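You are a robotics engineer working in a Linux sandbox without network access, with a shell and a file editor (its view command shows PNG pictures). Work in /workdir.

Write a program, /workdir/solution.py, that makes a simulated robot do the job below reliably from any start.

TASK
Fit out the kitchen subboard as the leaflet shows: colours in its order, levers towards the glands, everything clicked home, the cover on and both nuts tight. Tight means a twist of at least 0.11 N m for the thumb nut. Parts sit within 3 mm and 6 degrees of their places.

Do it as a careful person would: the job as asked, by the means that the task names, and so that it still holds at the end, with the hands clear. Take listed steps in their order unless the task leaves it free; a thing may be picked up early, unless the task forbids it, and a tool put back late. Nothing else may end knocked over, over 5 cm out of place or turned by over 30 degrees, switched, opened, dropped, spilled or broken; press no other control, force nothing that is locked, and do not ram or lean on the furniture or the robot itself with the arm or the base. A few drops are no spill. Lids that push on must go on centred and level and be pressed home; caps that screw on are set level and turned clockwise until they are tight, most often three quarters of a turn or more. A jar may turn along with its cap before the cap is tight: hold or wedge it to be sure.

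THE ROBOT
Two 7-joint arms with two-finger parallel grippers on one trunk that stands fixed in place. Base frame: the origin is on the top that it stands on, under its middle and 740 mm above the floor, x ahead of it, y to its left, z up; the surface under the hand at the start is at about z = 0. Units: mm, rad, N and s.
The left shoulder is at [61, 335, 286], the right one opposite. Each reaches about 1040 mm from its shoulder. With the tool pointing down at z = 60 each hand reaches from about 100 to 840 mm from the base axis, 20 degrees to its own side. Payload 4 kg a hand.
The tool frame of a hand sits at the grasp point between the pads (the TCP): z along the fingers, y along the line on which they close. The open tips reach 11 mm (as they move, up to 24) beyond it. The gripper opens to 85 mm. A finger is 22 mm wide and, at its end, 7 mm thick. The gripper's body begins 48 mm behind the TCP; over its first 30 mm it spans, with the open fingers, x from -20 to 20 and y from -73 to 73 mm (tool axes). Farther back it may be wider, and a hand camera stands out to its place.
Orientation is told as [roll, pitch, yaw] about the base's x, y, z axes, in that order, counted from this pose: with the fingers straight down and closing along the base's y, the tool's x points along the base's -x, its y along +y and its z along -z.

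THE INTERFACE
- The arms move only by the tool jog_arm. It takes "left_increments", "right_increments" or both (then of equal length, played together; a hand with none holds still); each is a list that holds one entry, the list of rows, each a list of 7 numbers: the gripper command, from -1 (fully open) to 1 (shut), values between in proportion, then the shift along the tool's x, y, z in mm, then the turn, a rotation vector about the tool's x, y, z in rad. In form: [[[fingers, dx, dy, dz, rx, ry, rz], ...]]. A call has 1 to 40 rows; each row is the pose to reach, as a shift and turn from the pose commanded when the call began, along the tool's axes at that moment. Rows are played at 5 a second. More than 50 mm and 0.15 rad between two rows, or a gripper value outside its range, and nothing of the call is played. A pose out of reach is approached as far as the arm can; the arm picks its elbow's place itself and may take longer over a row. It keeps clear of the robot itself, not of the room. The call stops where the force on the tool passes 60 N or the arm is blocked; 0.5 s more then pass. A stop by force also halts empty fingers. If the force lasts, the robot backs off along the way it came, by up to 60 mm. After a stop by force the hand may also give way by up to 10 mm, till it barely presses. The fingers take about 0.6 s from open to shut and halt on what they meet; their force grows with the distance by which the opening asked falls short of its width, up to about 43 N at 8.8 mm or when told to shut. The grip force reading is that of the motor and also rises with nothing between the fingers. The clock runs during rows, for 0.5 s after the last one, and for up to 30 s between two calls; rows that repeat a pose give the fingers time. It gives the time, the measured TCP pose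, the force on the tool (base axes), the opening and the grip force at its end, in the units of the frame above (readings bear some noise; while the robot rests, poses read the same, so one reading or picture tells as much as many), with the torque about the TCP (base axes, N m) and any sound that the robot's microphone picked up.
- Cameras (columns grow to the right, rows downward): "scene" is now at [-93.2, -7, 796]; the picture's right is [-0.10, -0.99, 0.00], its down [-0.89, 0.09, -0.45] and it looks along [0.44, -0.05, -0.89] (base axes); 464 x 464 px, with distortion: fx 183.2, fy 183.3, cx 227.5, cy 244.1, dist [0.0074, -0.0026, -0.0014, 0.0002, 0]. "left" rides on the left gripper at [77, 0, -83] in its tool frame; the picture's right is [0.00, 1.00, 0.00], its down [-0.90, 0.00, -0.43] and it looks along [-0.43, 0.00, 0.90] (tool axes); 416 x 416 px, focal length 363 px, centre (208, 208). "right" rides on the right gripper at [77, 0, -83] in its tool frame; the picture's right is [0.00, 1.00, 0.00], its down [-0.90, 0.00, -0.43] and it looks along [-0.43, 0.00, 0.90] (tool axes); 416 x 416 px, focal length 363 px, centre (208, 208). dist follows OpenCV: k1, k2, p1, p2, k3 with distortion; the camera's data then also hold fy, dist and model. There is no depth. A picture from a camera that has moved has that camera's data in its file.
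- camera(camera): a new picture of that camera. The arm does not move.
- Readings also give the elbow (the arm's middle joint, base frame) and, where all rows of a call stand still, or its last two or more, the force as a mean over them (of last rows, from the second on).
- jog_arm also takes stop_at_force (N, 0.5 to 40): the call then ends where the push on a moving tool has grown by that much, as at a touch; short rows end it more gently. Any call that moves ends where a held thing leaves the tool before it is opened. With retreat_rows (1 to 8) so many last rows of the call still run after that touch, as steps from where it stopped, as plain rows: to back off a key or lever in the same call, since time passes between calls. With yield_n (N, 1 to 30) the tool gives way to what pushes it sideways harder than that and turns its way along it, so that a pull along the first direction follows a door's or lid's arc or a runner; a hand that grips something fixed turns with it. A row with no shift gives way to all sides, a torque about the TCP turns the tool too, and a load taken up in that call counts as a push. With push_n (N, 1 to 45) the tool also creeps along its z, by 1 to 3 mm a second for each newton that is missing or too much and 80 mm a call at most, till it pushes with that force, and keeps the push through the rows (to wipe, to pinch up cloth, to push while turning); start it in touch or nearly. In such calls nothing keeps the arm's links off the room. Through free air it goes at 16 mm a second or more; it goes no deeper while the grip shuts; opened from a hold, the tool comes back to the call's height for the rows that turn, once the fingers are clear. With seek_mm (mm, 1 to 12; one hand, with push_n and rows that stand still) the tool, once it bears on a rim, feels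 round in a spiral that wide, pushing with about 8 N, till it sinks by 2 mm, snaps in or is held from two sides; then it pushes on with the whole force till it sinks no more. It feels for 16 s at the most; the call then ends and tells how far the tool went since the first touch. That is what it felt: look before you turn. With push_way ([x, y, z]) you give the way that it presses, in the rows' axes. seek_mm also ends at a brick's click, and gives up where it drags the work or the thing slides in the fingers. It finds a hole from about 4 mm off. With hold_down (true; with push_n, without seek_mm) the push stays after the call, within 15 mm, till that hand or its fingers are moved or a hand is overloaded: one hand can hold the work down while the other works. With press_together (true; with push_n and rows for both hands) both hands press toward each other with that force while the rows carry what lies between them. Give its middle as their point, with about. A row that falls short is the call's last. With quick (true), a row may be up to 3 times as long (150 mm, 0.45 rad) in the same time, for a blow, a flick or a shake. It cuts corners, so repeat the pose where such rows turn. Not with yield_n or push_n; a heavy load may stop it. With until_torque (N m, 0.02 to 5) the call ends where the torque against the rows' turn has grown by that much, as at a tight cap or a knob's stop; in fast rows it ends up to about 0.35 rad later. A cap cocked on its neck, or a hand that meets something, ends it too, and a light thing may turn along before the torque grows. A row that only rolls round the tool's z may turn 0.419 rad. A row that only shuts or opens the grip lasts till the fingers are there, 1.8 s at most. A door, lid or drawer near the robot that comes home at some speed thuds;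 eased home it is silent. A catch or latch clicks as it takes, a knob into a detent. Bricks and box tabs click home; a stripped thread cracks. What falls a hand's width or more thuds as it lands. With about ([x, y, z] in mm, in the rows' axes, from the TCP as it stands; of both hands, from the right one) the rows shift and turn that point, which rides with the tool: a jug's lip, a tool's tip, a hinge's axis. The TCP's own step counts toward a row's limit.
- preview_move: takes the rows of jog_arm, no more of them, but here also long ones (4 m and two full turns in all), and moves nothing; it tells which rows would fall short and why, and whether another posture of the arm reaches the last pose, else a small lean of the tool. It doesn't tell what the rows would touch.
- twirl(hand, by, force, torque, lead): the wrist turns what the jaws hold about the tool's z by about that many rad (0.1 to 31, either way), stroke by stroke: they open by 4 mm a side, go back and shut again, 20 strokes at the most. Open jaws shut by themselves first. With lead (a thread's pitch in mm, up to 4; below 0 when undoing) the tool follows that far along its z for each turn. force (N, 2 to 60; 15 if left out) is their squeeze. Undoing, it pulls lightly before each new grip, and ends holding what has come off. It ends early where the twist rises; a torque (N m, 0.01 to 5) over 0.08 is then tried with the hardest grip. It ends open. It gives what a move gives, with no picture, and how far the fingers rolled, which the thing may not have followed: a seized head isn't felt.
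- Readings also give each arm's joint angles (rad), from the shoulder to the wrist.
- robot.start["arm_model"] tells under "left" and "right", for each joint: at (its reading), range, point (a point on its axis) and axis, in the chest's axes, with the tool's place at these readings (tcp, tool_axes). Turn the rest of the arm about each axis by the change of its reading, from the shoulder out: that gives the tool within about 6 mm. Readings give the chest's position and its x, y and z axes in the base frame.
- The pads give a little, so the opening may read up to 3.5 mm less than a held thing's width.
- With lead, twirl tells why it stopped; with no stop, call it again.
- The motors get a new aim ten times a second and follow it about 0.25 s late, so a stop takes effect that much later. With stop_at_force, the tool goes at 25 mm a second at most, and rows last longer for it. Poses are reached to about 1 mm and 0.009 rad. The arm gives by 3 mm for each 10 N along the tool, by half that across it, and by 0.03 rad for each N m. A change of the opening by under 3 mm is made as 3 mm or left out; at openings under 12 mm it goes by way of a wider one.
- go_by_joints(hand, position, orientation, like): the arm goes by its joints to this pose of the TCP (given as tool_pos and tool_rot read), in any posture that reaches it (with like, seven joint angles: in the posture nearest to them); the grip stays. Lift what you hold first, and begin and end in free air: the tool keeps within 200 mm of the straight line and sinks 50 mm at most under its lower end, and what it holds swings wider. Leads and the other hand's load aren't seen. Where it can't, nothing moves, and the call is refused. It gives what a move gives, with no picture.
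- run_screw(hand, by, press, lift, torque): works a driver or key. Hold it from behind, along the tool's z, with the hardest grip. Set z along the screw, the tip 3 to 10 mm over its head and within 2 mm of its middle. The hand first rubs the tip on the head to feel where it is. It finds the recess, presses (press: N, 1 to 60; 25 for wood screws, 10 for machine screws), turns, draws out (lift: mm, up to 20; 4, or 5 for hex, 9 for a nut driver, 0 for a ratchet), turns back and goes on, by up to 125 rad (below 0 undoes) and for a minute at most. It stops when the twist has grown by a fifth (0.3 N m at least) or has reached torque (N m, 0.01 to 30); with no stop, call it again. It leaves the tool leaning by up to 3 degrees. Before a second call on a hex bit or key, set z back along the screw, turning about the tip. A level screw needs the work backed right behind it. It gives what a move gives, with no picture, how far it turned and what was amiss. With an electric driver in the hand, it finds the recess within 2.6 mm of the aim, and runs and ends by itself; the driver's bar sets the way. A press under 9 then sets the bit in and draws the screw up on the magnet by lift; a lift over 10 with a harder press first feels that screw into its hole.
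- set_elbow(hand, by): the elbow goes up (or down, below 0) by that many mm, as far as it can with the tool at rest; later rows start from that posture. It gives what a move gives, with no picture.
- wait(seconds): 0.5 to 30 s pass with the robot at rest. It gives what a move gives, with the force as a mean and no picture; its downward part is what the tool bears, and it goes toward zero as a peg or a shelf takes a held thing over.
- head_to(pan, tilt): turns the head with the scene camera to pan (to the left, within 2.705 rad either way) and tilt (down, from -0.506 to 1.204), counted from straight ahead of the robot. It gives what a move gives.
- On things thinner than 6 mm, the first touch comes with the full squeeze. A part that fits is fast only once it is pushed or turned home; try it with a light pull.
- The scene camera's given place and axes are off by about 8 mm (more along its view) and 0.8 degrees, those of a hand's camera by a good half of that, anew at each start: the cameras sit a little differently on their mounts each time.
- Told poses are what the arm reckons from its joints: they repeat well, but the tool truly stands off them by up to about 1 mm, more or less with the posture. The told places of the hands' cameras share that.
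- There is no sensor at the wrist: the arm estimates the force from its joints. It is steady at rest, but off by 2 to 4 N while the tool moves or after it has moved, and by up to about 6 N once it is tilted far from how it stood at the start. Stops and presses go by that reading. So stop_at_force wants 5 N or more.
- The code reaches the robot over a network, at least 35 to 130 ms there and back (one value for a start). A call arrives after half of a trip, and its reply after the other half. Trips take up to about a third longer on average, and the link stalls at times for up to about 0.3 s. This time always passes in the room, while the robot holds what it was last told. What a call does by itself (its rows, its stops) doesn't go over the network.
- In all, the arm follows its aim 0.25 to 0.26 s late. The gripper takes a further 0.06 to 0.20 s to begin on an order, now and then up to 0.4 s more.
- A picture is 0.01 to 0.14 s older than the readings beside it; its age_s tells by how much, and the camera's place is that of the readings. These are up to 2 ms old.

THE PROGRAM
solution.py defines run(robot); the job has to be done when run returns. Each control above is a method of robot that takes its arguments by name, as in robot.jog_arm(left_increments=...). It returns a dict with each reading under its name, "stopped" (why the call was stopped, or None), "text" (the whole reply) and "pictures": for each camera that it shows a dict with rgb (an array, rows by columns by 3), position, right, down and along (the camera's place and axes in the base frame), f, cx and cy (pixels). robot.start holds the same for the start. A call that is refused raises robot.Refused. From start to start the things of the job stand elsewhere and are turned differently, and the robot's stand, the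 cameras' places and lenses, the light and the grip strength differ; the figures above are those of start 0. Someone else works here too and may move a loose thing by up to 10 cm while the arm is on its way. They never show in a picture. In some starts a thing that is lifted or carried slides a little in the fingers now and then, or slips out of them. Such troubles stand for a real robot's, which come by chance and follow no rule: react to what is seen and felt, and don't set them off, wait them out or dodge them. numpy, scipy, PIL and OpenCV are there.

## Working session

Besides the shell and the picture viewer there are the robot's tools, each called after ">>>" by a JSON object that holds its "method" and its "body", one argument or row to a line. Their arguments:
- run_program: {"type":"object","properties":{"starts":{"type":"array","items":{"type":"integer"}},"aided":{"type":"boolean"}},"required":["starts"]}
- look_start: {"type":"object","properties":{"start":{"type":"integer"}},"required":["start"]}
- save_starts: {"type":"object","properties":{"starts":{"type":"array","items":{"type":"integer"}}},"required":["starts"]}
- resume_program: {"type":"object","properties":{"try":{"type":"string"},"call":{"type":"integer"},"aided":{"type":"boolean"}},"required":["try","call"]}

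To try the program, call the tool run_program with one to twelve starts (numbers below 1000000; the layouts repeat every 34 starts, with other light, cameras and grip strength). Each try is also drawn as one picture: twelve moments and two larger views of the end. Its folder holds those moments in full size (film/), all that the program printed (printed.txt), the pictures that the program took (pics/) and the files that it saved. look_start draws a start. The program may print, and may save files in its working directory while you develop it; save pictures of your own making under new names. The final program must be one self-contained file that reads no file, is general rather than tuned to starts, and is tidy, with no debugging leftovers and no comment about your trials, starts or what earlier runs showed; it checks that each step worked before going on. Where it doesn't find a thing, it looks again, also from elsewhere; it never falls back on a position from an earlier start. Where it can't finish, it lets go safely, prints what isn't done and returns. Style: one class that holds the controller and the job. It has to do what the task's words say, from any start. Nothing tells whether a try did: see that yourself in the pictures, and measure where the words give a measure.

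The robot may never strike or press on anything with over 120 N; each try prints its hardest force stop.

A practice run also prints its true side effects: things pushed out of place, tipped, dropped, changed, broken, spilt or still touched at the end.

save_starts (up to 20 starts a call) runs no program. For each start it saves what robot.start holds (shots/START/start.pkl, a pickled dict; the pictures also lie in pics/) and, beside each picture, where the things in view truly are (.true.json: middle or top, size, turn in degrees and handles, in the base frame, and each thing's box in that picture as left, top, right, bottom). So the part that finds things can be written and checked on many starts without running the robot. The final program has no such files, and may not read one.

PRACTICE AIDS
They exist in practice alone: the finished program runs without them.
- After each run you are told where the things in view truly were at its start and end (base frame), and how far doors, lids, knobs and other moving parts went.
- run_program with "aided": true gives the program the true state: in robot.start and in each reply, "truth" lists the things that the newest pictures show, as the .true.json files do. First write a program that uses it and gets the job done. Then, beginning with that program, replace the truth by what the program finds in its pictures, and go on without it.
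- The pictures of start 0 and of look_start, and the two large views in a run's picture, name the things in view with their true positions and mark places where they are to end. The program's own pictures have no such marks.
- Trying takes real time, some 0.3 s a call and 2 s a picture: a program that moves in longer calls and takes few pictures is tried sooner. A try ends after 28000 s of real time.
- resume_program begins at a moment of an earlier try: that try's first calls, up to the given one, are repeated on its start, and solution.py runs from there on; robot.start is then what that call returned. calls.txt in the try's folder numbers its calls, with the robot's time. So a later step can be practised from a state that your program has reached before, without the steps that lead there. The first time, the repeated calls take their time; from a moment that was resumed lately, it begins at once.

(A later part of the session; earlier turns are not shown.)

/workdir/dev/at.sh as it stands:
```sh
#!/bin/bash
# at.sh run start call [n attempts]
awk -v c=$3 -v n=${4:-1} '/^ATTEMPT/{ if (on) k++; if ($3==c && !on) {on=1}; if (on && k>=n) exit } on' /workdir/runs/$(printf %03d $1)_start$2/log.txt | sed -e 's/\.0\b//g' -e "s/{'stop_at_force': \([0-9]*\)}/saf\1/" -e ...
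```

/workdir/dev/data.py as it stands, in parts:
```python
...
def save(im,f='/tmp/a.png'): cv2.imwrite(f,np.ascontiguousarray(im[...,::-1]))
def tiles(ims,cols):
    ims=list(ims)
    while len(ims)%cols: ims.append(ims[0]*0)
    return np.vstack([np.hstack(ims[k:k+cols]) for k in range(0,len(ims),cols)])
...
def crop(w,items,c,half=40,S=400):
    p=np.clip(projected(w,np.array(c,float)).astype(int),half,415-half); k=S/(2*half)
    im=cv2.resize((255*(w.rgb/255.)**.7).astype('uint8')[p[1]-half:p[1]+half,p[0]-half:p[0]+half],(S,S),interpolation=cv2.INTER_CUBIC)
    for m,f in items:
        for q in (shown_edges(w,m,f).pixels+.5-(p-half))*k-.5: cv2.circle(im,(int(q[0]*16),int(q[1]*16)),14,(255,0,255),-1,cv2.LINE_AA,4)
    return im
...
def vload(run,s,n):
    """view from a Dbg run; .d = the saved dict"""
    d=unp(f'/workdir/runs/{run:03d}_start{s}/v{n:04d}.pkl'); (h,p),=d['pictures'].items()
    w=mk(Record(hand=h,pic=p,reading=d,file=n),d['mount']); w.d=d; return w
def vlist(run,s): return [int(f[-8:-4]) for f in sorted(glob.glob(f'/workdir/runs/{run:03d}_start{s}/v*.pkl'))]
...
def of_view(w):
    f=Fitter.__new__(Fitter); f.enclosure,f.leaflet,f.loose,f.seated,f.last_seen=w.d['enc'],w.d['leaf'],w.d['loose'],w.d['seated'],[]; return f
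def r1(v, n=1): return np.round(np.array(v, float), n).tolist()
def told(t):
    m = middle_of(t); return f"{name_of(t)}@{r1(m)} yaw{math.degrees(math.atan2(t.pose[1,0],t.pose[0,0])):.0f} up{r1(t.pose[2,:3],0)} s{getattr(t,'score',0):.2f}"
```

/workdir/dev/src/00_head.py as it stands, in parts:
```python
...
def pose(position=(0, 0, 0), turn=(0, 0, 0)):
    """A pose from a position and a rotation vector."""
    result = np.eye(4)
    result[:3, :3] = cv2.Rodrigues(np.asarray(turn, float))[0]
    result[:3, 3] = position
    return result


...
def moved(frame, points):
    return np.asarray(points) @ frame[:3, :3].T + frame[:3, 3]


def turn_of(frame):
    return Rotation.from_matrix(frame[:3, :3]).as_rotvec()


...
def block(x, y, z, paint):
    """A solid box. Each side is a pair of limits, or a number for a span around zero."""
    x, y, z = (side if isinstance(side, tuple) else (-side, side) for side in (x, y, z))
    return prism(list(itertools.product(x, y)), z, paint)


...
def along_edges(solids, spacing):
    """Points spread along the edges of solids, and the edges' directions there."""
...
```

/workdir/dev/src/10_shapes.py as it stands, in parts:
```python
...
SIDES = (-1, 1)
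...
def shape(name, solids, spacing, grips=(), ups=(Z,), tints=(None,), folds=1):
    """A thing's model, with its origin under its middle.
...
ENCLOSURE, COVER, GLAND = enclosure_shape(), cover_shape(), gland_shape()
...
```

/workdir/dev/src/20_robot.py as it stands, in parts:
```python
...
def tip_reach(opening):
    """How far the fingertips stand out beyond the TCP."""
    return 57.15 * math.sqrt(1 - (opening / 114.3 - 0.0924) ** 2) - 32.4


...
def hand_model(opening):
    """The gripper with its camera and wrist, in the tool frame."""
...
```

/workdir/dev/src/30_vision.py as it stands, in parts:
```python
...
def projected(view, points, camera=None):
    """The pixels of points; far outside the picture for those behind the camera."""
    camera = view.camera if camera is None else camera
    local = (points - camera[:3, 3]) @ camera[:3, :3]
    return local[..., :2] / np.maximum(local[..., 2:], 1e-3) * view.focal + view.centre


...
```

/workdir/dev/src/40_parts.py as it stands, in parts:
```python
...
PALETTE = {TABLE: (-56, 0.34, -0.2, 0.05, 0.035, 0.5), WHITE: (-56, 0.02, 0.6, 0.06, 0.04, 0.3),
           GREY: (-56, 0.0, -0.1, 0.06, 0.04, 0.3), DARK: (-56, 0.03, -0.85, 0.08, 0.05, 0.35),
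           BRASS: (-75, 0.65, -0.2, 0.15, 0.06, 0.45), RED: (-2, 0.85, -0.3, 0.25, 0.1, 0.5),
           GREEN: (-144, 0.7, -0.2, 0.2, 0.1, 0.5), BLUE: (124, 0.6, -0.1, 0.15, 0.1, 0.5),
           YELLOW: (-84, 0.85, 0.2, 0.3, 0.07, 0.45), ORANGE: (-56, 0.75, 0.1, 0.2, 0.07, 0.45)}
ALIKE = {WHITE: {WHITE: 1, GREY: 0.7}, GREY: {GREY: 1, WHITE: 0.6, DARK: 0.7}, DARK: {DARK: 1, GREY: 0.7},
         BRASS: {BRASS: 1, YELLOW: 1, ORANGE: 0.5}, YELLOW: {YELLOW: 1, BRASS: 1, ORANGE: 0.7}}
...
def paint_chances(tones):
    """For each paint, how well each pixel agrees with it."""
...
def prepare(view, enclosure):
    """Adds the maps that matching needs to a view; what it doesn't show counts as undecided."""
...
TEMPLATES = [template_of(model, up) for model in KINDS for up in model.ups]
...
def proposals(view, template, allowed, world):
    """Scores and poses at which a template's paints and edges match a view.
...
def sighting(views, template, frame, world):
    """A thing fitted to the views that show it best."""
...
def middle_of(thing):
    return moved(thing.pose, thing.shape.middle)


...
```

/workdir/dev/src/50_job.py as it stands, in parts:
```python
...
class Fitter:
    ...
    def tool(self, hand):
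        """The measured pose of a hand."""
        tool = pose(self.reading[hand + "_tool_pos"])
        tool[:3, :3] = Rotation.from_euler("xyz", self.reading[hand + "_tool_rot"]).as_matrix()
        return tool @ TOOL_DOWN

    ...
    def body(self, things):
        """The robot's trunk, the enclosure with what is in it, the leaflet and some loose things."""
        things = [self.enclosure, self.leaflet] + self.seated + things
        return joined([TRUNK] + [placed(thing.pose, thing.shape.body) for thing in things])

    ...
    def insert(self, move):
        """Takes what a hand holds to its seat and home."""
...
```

```bash
cd /workdir/dev; grep -h -A1 "seek_mm" ../runs/015_start*/log.txt | grep -o "stopped=.*" | sort | uniq -c; cat > t_held.py <<'E'
from data import *
ims=[]
for a in sys.argv[1:]:
    r,s,n=map(int,a.split(':')); w=vload(r,s,n); h=w.d['held']; fr=w.tool@h.pose
    half=int(h.shape.radius*2.6+30) if h.shape is not COVER else 207; half=min(half,207)
    ims+=[crop(w,[],moved(fr,h.shape.middle),half),crop(w,[(h.shape,fr)],moved(fr,h.shape.middle),half)]
save(tiles(ims,4))
E
python3 t_held.py 15:3:168 15:3:179 15:1:178 15:4:262 15:3:88 15:3:309
```

```text
      3 stopped=stopped in row 11 (left hand): it sank and bears again, or is held from two sides; the commanded pose is now the measured one
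      2 stopped=stopped in row 11 (right hand): it sank and bears again, or is held from two sides; the commanded pose is now the measured oneTraceback (most recent call last):
  File "/workdir/dev/t_held.py", line 4, in <module>
    r,s,n=map(int,a.split(':')); w=vload(r,s,n); h=w.d['held']; fr=w.tool@h.pose
                                   ~~~~~^^^^^^^
  File "/workdir/dev/data.py", line 58, in vload
    d=unp(f'/workdir/runs/{run:03d}_start{s}/v{n:04d}.pkl'); (h,p),=d['pictures'].items()
  File "/workdir/dev/data.py", line 55, in unp
    def unp(f): return Un(open(f,'rb')).load()
                          ~~~~^^^^^^^^
FileNotFoundError: [Errno 2] No such file or directory: '/workdir/runs/015_start1/v0178.pkl'
```

View /tmp/a.png

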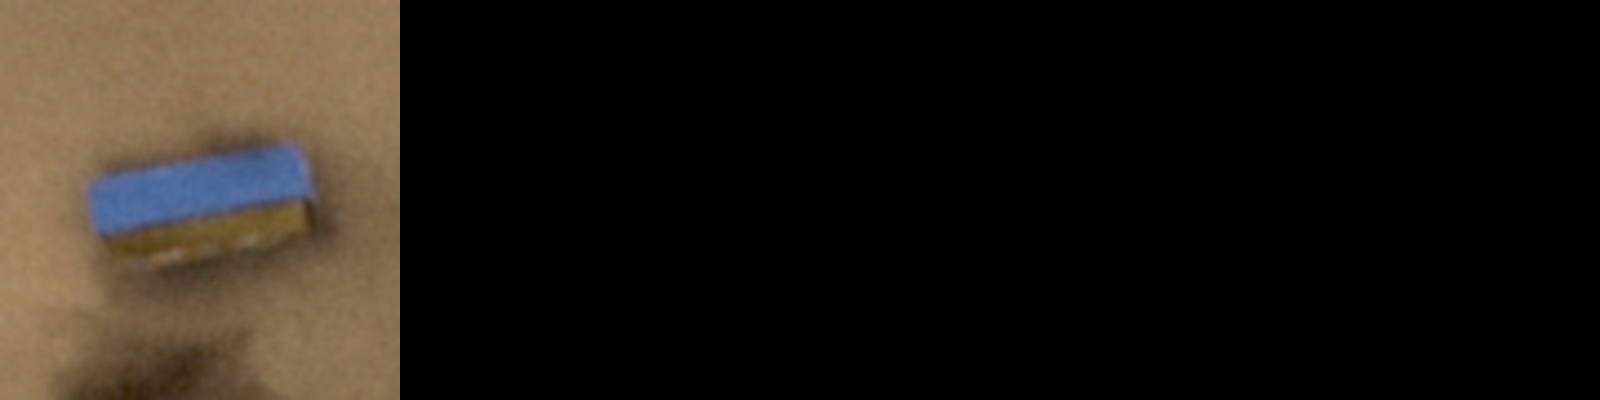

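```bash
cd /workdir/dev; cat > ms.sh <<'E'
#!/bin/bash
# ms.sh run : in-hand measures with shift>1.2
for d in /workdir/runs/$(printf %03d $1)_start*; do awk -v s=${d##*start} -v r=$1 -v T=${2:-1.2} '/^ PICK/{p=$3" "$4; sub(/@.*/,"",p)} / picture /{n=$1} /measure shift/{x=$0; gsub(/[][,]/,"",x); split(x,a," "); if (a[3]^2+a[5]^2>T^2 || a[8]^2>9) print r":"s":"n, p, a[3],a[4],a[5],"turn",a[8],"sup",a[11]}' $d/log.txt; done
E
chmod +x ms.sh; ./ms.sh 15; python3 t_held.py 15:3:168 15:3:179 $(./ms.sh 15 | grep gland | grep -v 15:3 | sed -n '1p;5p' | cut -d' ' -f1) 15:3:88 15:3:309
```

```text
15:0:72 blue bar 0.67 -0.02 1.25 turn 1.8 sup 0.61
15:1:182 gland -2.97 -0.03 3.12 turn -9.3 sup 0.8
15:1:208 gland -5.82 -0.02 6.93 turn -14.9 sup 0.78
15:1:234 gland -3.12 -0.02 -3.03 turn -15.0 sup 0.66
15:2:69 blue bar 1.18 -0.38 0.23 turn -1.7 sup 0.66
15:3:112 green bar -0.69 -0.02 0.99 turn -0.3 sup 0.64
15:3:168 gland -7.07 -0.0 8.06 turn -9.2 sup 0.71
15:3:170 gland 2.05 -0.01 -2.05 turn 7.5 sup 0.66
15:3:230 gland -0.46 -0.12 0.52 turn -3.6 sup 0.65
15:3:309 black module -1.32 -0.04 0.76 turn -1.2 sup 0.6
15:4:184 green bar -0.16 -0.03 2.05 turn 1.1 sup 0.78
15:4:266 gland -4.07 -0.04 4.98 turn -10.6 sup 0.75
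15:4:315 gland -3.3 0.03 3.01 turn -3.2 sup 0.54
15:4:359 red module -0.49 0.06 1.63 turn -0.2 sup 0.56
15:4:375 red module -0.96 0.2 1.27 turn -0.1 sup 0.59
15:4:403 black module -0.98 -0.2 1.06 turn 0.5 sup 0.6
15:5:244 orange breaker -0.82 0.09 4.06 turn 0.1 sup 0.75
```

View /tmp/a.png

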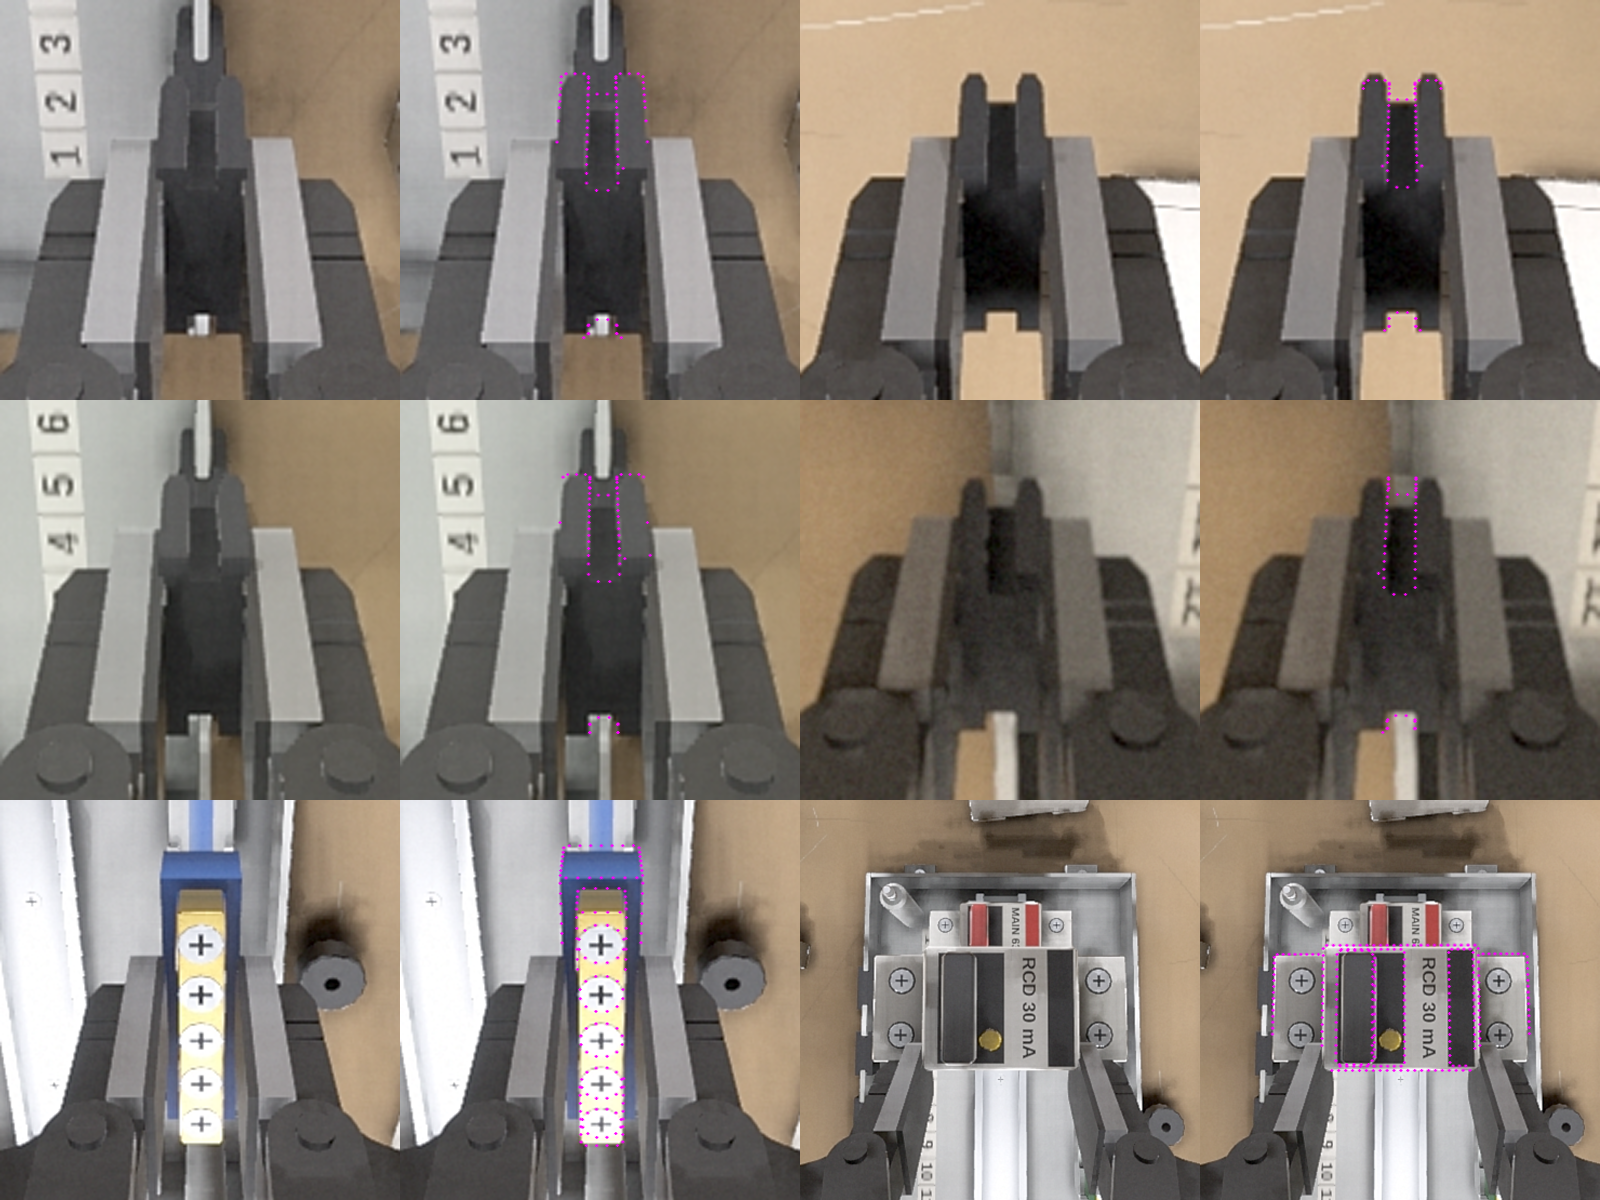

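```bash
cd /workdir/dev; cat > /tmp/t.py <<'E'
import sys; sys.path.insert(0,'/workdir/dev')
from data import *
ims=[]
for s in (3,5,1):
  k=0
  for n in vlist(15,s):
    w=vload(15,s,n); h=w.d['held']
    if h and h.shape is GLAND:
        k+=1
        if k!=1: continue
        fr=w.tool@h.pose; w.robot[:]=1e6; print(s,n,r1(h.pose[:3,3]),r1(np.degrees(turn_of(h.pose))))
        ims+=[crop(w,[],moved(fr,h.shape.middle),62,560),crop(w,[(h.shape,fr),(Record(edges=along_edges([block(11,(s_*5.5,s_*13),(tip_reach(11)-37.5,tip_reach(11)),1) for s_ in SIDES],1),body=hand_model(11).body),w.tool)],moved(fr,h.shape.middle),62,560)]
save(tiles(ims[::2]+ims[1::2],3))
E
python3 /tmp/t.py
```

```text
3 151 [-0.3, 0.0, 31.1] [179.9, 0.0, -4.7]
5 161 [1.5, 0.0, 31.4] [179.6, 0.0, -12.2]
1 144 [1.0, 0.0, 31.0] [179.9, 0.0, -4.8]
```

View /tmp/a.png

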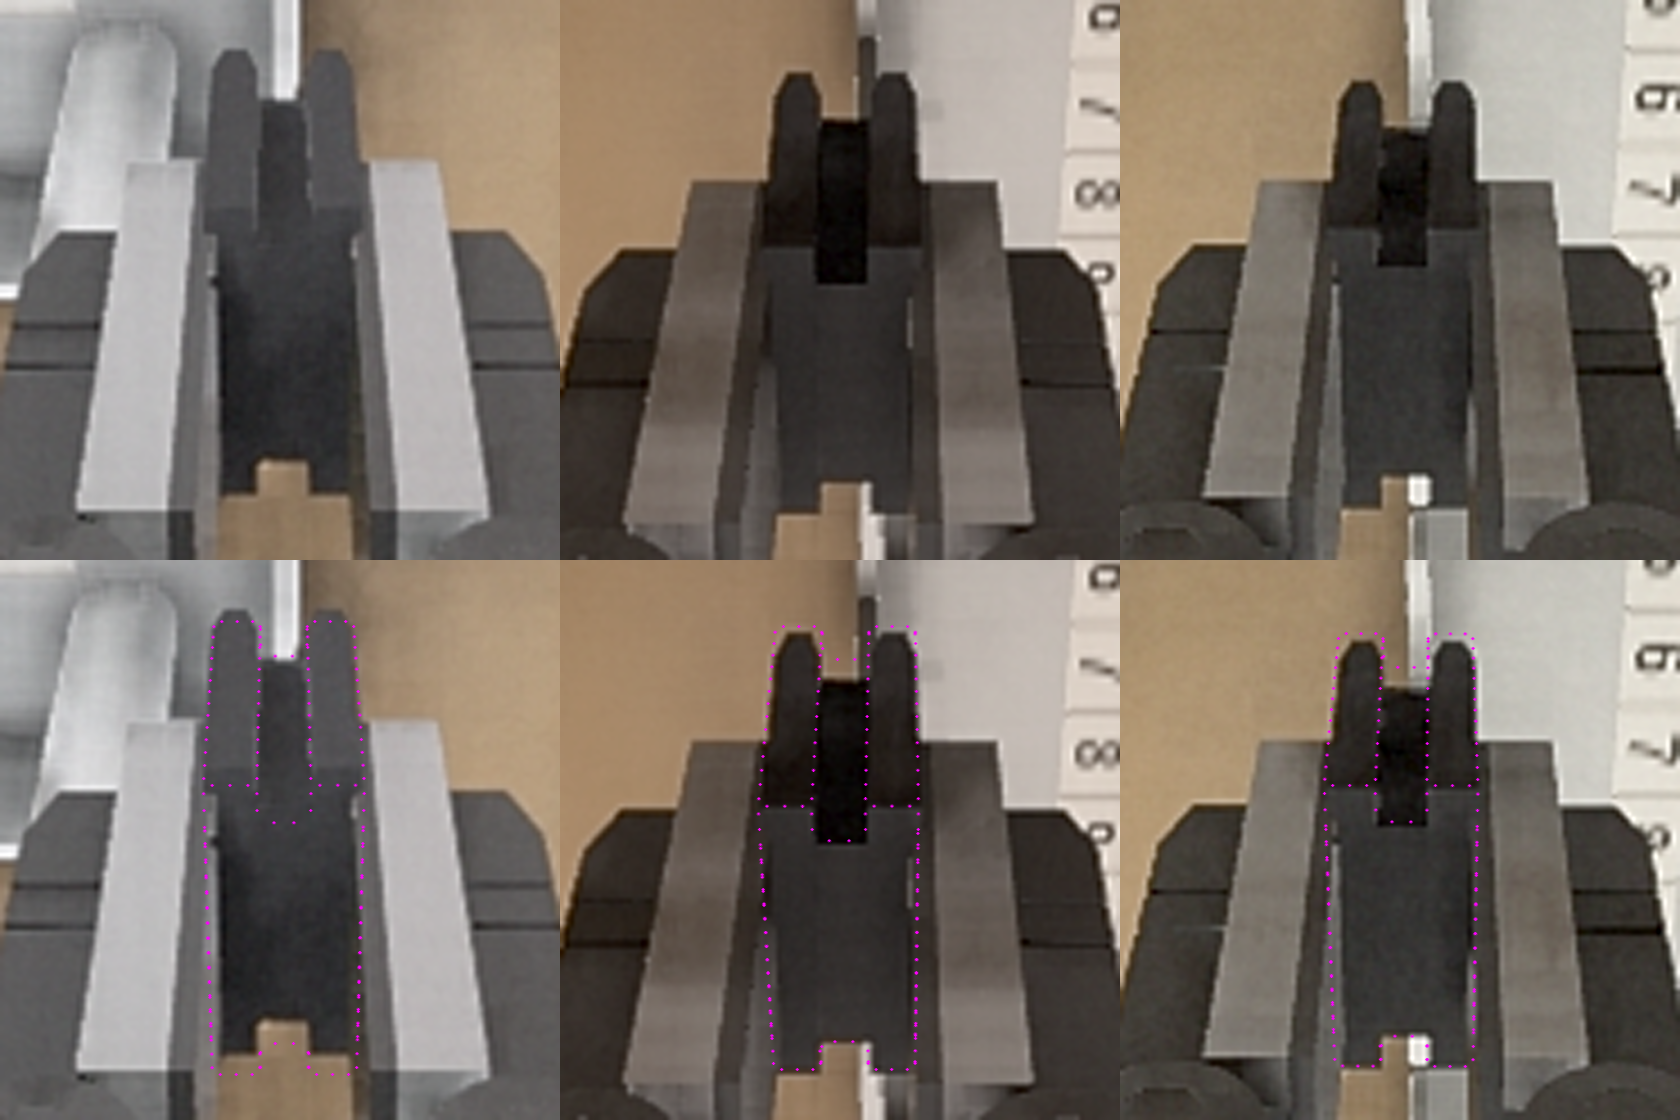

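```bash
cd /workdir; dev/at.sh 15 1 223 | tail -22; dev/at.sh 15 5 224 4 | grep -v " go_\| jog"; dev/at.sh 15 5 86 | tail -12; dev/at.sh 15 0 85 2 | grep -v " go_\| jog"; dev/at.sh 15 2 88 | tail -5;  dev/at.sh 15 4 77 | tail -5
```

```text
 228 t646 l jog 2r [0,0,0] -> [589.8,121.5,130.7] F [0,0,2] w 26.8
 229 t651 l jog 6r [-3.5,-0.2,102.6] saf10 -> [582.5,116.9,27.6] F [0,0,1] w 26.8
 230 t652 l jog 2r [0,0,0] -> [582.6,116.9,27.7] F [0,0,2] w 10.8
 231 t654 l jog 6r [-3.4,-0.3,-105.3] -> [584.4,118,133.5] F [1,0,0] w 10.8
 232 t657 l go_ -> [361.3,23.6,380.2] F [0,0,-1] w 10.8
 233 t660 l go_ -> [238.3,-121.9,133.1] F [1,0,0] w 10.8
 234 picture left
 measure shift [-3.12,-0.02,-3.03] turn [0,-15,0] support 0.66
 enclosure [0,-0.13,-0.01] [0,0,0.03]
 235 t664 l jog 6r [3.7,0.1,74.6] saf10 -> [238.2,-122,58.2] F [0,0,-1] w 10.8
 236 picture left
 measure shift [0.34,0.03,0.16] turn [0,-0.1,0] support 0.65
 enclosure [-0.09,0.03,-0.01] [0,0,0.02]
 237 t666 l jog 2r [-0.9,-0.4,-0.5] saf10 -> [238.7,-121.1,59.3] F [-1,0,-1] w 10.8
 238 t667 l jog 2r [-5.5,0.1,25.2] saf7 -> [238.6,-120.7,55.4] F [0,0,-1] w 10.8 STOP
 over [0.28,0.04,19.87] [0.1,0.1,0.2]
 239 t684 l jog 11r [0,0,0] {'push_n': 20,'seek_mm': 3} -> [234.4,-118.6,54.5] F [-7,-10,9] w 10.8
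 clock: 684.1 | left_tool_pos: [234.4,-118.6,54.5] | left_tool_rot: [0.007,0.264,1.571] | left_wrist_force: [-6.9,-10,8.8] | left_mean force: [-0.7,-0
 240 t685 l jog 2r [0.8,0,-3] -> [234.5,-118.6,54.6] F [-5,-12,2] w 10.8
 over [1.25,4.18,19.1] [0.2,2.7,-0.9]
TROUBLE the gland didn't go in
 241 t687 l jog 7r [22,-3.9,-73.8] -> [242.5,-114.5,128.7] F [1,0,0] w 10.8
ATTEMPT call 224 step 5 gland t589 cpu 87
 PICK left gland@[488,-263.5,14] yaw51 up[1,0,0] s0.44 w11 tilt 37>52 cost 52 open 22 to [266,-321,3]
 227 picture left
 again gland@[485.5,-262,14] yaw-116 up[1,0,0] s0.42 shift [-2.6,1.4,0]
TROUBLE the gland wasn't where it had been
ATTEMPT call 227 step 5 gland t598 cpu 91
 PICK right gland@[485.5,-262,14] yaw-116 up[1,0,0] s0.42 w11 tilt 45>45 cost 46 open 27 to [427,399,2]
 233 picture right
 lost gland@[485.5,-262,14] yaw-116 up[1,0,0] s0.42
TROUBLE the gland wasn't where it had been
ATTEMPT call 233 step 5 gland t618 cpu 95
 PICK right orange breaker@[254.6,81.2,38.4] yaw-94 up[0,0,1] s0.39 w18 tilt 0>0 cost 108 open 34 to [586,-321,2]
 237 picture right
 again orange breaker@[254.4,81.1,38.4] yaw-95 up[0,0,1] s0.57 shift [-0.2,-0.1,0]
 244 picture right
 measure shift [-0.82,0.09,4.06] turn [0,0.1,0] support 0.75
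 over [0.15,-0.38,0.45] [-0.1,0.2,0]
ATTEMPT call 248 step 5 gland t674 cpu 115
 PICK right gland@[269.8,43.9,10] yaw1 up[0,0,1] s0.33 w28 tilt 3>3 cost 41 open 44 to [506,-281,2]
 253 picture right
 lost gland@[269.8,43.9,10] yaw1 up[0,0,1] s0.33
TROUBLE the gland wasn't where it had been
 88 t264 r go_ -> [386.5,-502.9,244.1] F [0,1,-1] w 20.8
 89 t267 r go_ -> [36.6,-613.9,340.3] F [-1,-1,-1] w 20.8
 90 t270 l go_ -> [359.5,404.3,130.7] F [-1,-1,1] w 85.1
 91 picture left
 again green bar@[351.1,408.3,7] yaw-27 up[0,1,0] s0.67 shift [-0.2,0.5,0]
 92 t272 l jog 2r [0,0,0] -> [359.6,404.2,130.4] F [-1,-1,0] w 37.6
 93 t277 l jog 6r [7.1,0.1,101.8] saf10 -> [353.4,406.4,28.8] F [-1,-1,2] w 37.6
 94 t278 l jog 2r [0,0,0] -> [353.3,406.5,28.7] F [-1,-1,2] w 20.8
 95 t280 l jog 7r [-13.8,-0.3,-104.1] -> [352.9,406.7,134.2] F [0,1,-1] w 20.8
 96 t285 l go_ -> [348.9,170.7,169.5] F [0,-2,0] w 20.8
 97 t290 l go_ -> [321.1,-303.8,139.5] F [-1,-1,1] w 0 stopped=stopped (left hand): the held thing left the tool; the commanded pose is now the measur
TROUBLE the green bar slipped out
ATTEMPT call 85 step 0 blue bar t269 cpu 69
 PICK left blue bar@[466.5,279.7,10.2] yaw-30 up[0,0,1] s0.66 w14 tilt 3>3 cost 14 open 30 SEAT
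 88 picture left
 lost blue bar@[466.5,279.7,10.2] yaw-30 up[0,0,1] s0.66
TROUBLE the blue bar wasn't where it had been
ATTEMPT call 88 step 0 blue bar t280 cpu 71
 90 picture left
 92 picture left
 94 picture left
 96 picture left
 98 picture left
 100 picture left
 103 picture left
 105 picture left
 107 picture left
 new gland@[644.2,248.5,5.5] yaw-78 up[0,1,0] s0.44
 lost end bracket@[629.2,242.6,5] yaw101 up[1,0,0] s0.44
 109 picture left
 111 picture left
 113 picture left
 115 picture left
 117 picture left
 120 picture left
 122 picture left
TROUBLE no blue bar was found
 94 t276 l go_ -> [435.2,121.8,380.1] F [1,1,-2] w 85.2
 95 t279 l go_ -> [586.5,240.8,129.6] F [0,0,0] w 85.2
 96 picture left
 lost blue bar@[586.4,240.3,10.7] yaw0 up[0,0,1] s1.00
TROUBLE the blue bar wasn't where it had been
 79 t259 r go_ -> [394.2,-674.2,199.8] F [0,0,0] w 85.1
 80 t261 r go_ -> [496.6,-470.4,129.6] F [0,-1,0] w 85.1
 81 picture right
 lost blue bar@[496.4,-470.4,10.2] yaw180 up[0,0,1] s1.00
TROUBLE the blue bar wasn't where it had been
```

```bash
cd /workdir/dev; cat > t_crop.py <<'E'
from data import *
# run:start:call:x,y[,half]
ims=[]
for a in sys.argv[1:]:
    r,s,n,p=a.split(':'); w=vload(int(r),int(s),int(n)); p=[float(x) for x in p.split(',')]; c=np.array([p[0],p[1],10]); half=int(p[2]) if len(p)>2 else 60
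    f=of_view(w); prepare(w,f.enclosure.pose); world=f.body([])
    near=lambda P:np.linalg.norm((P-c)[:,:2],axis=1)<40
    exp=[t for t in f.loose if math.dist(middle_of(t)[:2],c[:2])<30]
    G=[(0,t.template,t.pose) for t in exp]+[(sc,t,fr) for t in TEMPLATES for sc,fr in proposals(w,t,near,world)]
    R=sorted([(sighting([w],t,fr,world),sc) for sc,t,fr in G],key=lambda x:-x[0].score)
    print(a,'tilt',round(math.degrees(math.acos(-w.camera[2,2]))),'range',round(math.dist(w.camera[:3,3],c)))
    for t,sc in R[:3]+[x for x in R[3:] if x[1]==0]: print('   ',told(t),'promise %.2f'%sc)
    q=np.clip(projected(w,c).astype(int),half,415-half); sl=np.s_[q[1]-half:q[1]+half,q[0]-half:q[0]+half]
    P=list(PALETTE); pal=np.uint8([(198,168,128),(255,255,255),(150,150,150),(30,30,30),(200,160,0),(255,0,0),(0,160,0),(0,0,255),(255,255,0),(255,128,0)])
    al=ALIKE.copy(); ALIKE.clear(); ch=paint_chances(w.tones); ALIKE.update(al)
    cl=pal[np.argmax([ch[k] for k in range(10)],0)][sl]
    ims+=[crop(w,[(R[0][0].shape,R[0][0].pose)] if R else [],c,half,300),cv2.resize(cl,(300,300),interpolation=0)]
save(tiles(ims,6))
E
python3 t_crop.py 15:2:96:586,240 15:4:81:496,-470 15:0:90:436,192 15:5:227:491,-266 15:5:233:491,-266 15:0:107:635,245
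```

```text
15:2:96:586,240 tilt 26 range 216
    blue bar@[585.8, 240.7, 10.7] yaw-0 up[-0.0, 0.0, 1.0] s0.24 promise 0.00
    end bracket@[593.6, 242.4, 26.0] yaw89 up[-0.0, 1.0, 0.0] s0.15 promise 0.61
    end bracket@[603.4, 241.2, 26.0] yaw-86 up[0.0, 1.0, -0.0] s0.13 promise 0.57
15:4:81:496,-470 tilt 26 range 219
    blue bar@[496.2, -471.1, 10.2] yaw180 up[0.0, -0.0, 1.0] s0.27 promise 0.00
    end bracket@[498.2, -470.2, 17.0] yaw90 up[0.0, -0.0, 1.0] s0.15 promise 0.51
    end bracket@[510.5, -470.2, 26.0] yaw90 up[0.0, 1.0, -0.0] s0.12 promise 0.61
15:0:90:436,192 tilt 17 range 479
    gland@[445.7, 199.3, 10.0] yaw161 up[-0.0, 0.0, 1.0] s0.26 promise 0.90
    gland@[437.6, 206.1, 10.0] yaw162 up[-0.0, 0.0, 1.0] s0.23 promise 0.86
    gland@[447.4, 202.8, 14.0] yaw-160 up[1.0, -0.0, 0.0] s0.18 promise 0.82
15:5:227:491,-266 tilt 63 range 214
    gland@[484.9, -261.6, 14.0] yaw-118 up[1.0, 0.0, 0.0] s0.42 promise 1.02
    gland@[485.5, -262.0, 14.0] yaw-116 up[1.0, -0.0, -0.0] s0.42 promise 0.91
    gland@[487.7, -263.7, 14.0] yaw47 up[1.0, -0.0, 0.0] s0.40 promise 0.00
15:5:233:491,-266 tilt 70 range 201
    gland@[507.8, -279.6, 10.0] yaw141 up[0.0, -0.0, 1.0] s0.25 promise 0.97
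    gland@[512.3, -282.9, 14.0] yaw-121 up[1.0, 0.0, 0.0] s0.21 promise 1.02
    gland@[494.5, -270.5, 10.0] yaw132 up[-0.0, -0.0, 1.0] s0.21 promise 0.84
    gland@[481.6, -259.6, 14.0] yaw-111 up[1.0, -0.0, -0.0] s0.00 promise 0.00
15:0:107:635,245 tilt 17 range 410
    gland@[644.2, 248.5, 5.5] yaw-78 up[-0.0, 1.0, -0.0] s0.44 promise 0.70
    gland@[644.2, 248.5, 5.5] yaw102 up[0.0, 1.0, -0.0] s0.44 promise 0.72
    end bracket@[629.3, 242.7, 5.0] yaw56 up[1.0, -0.0, -0.0] s0.43 promise 0.00
```

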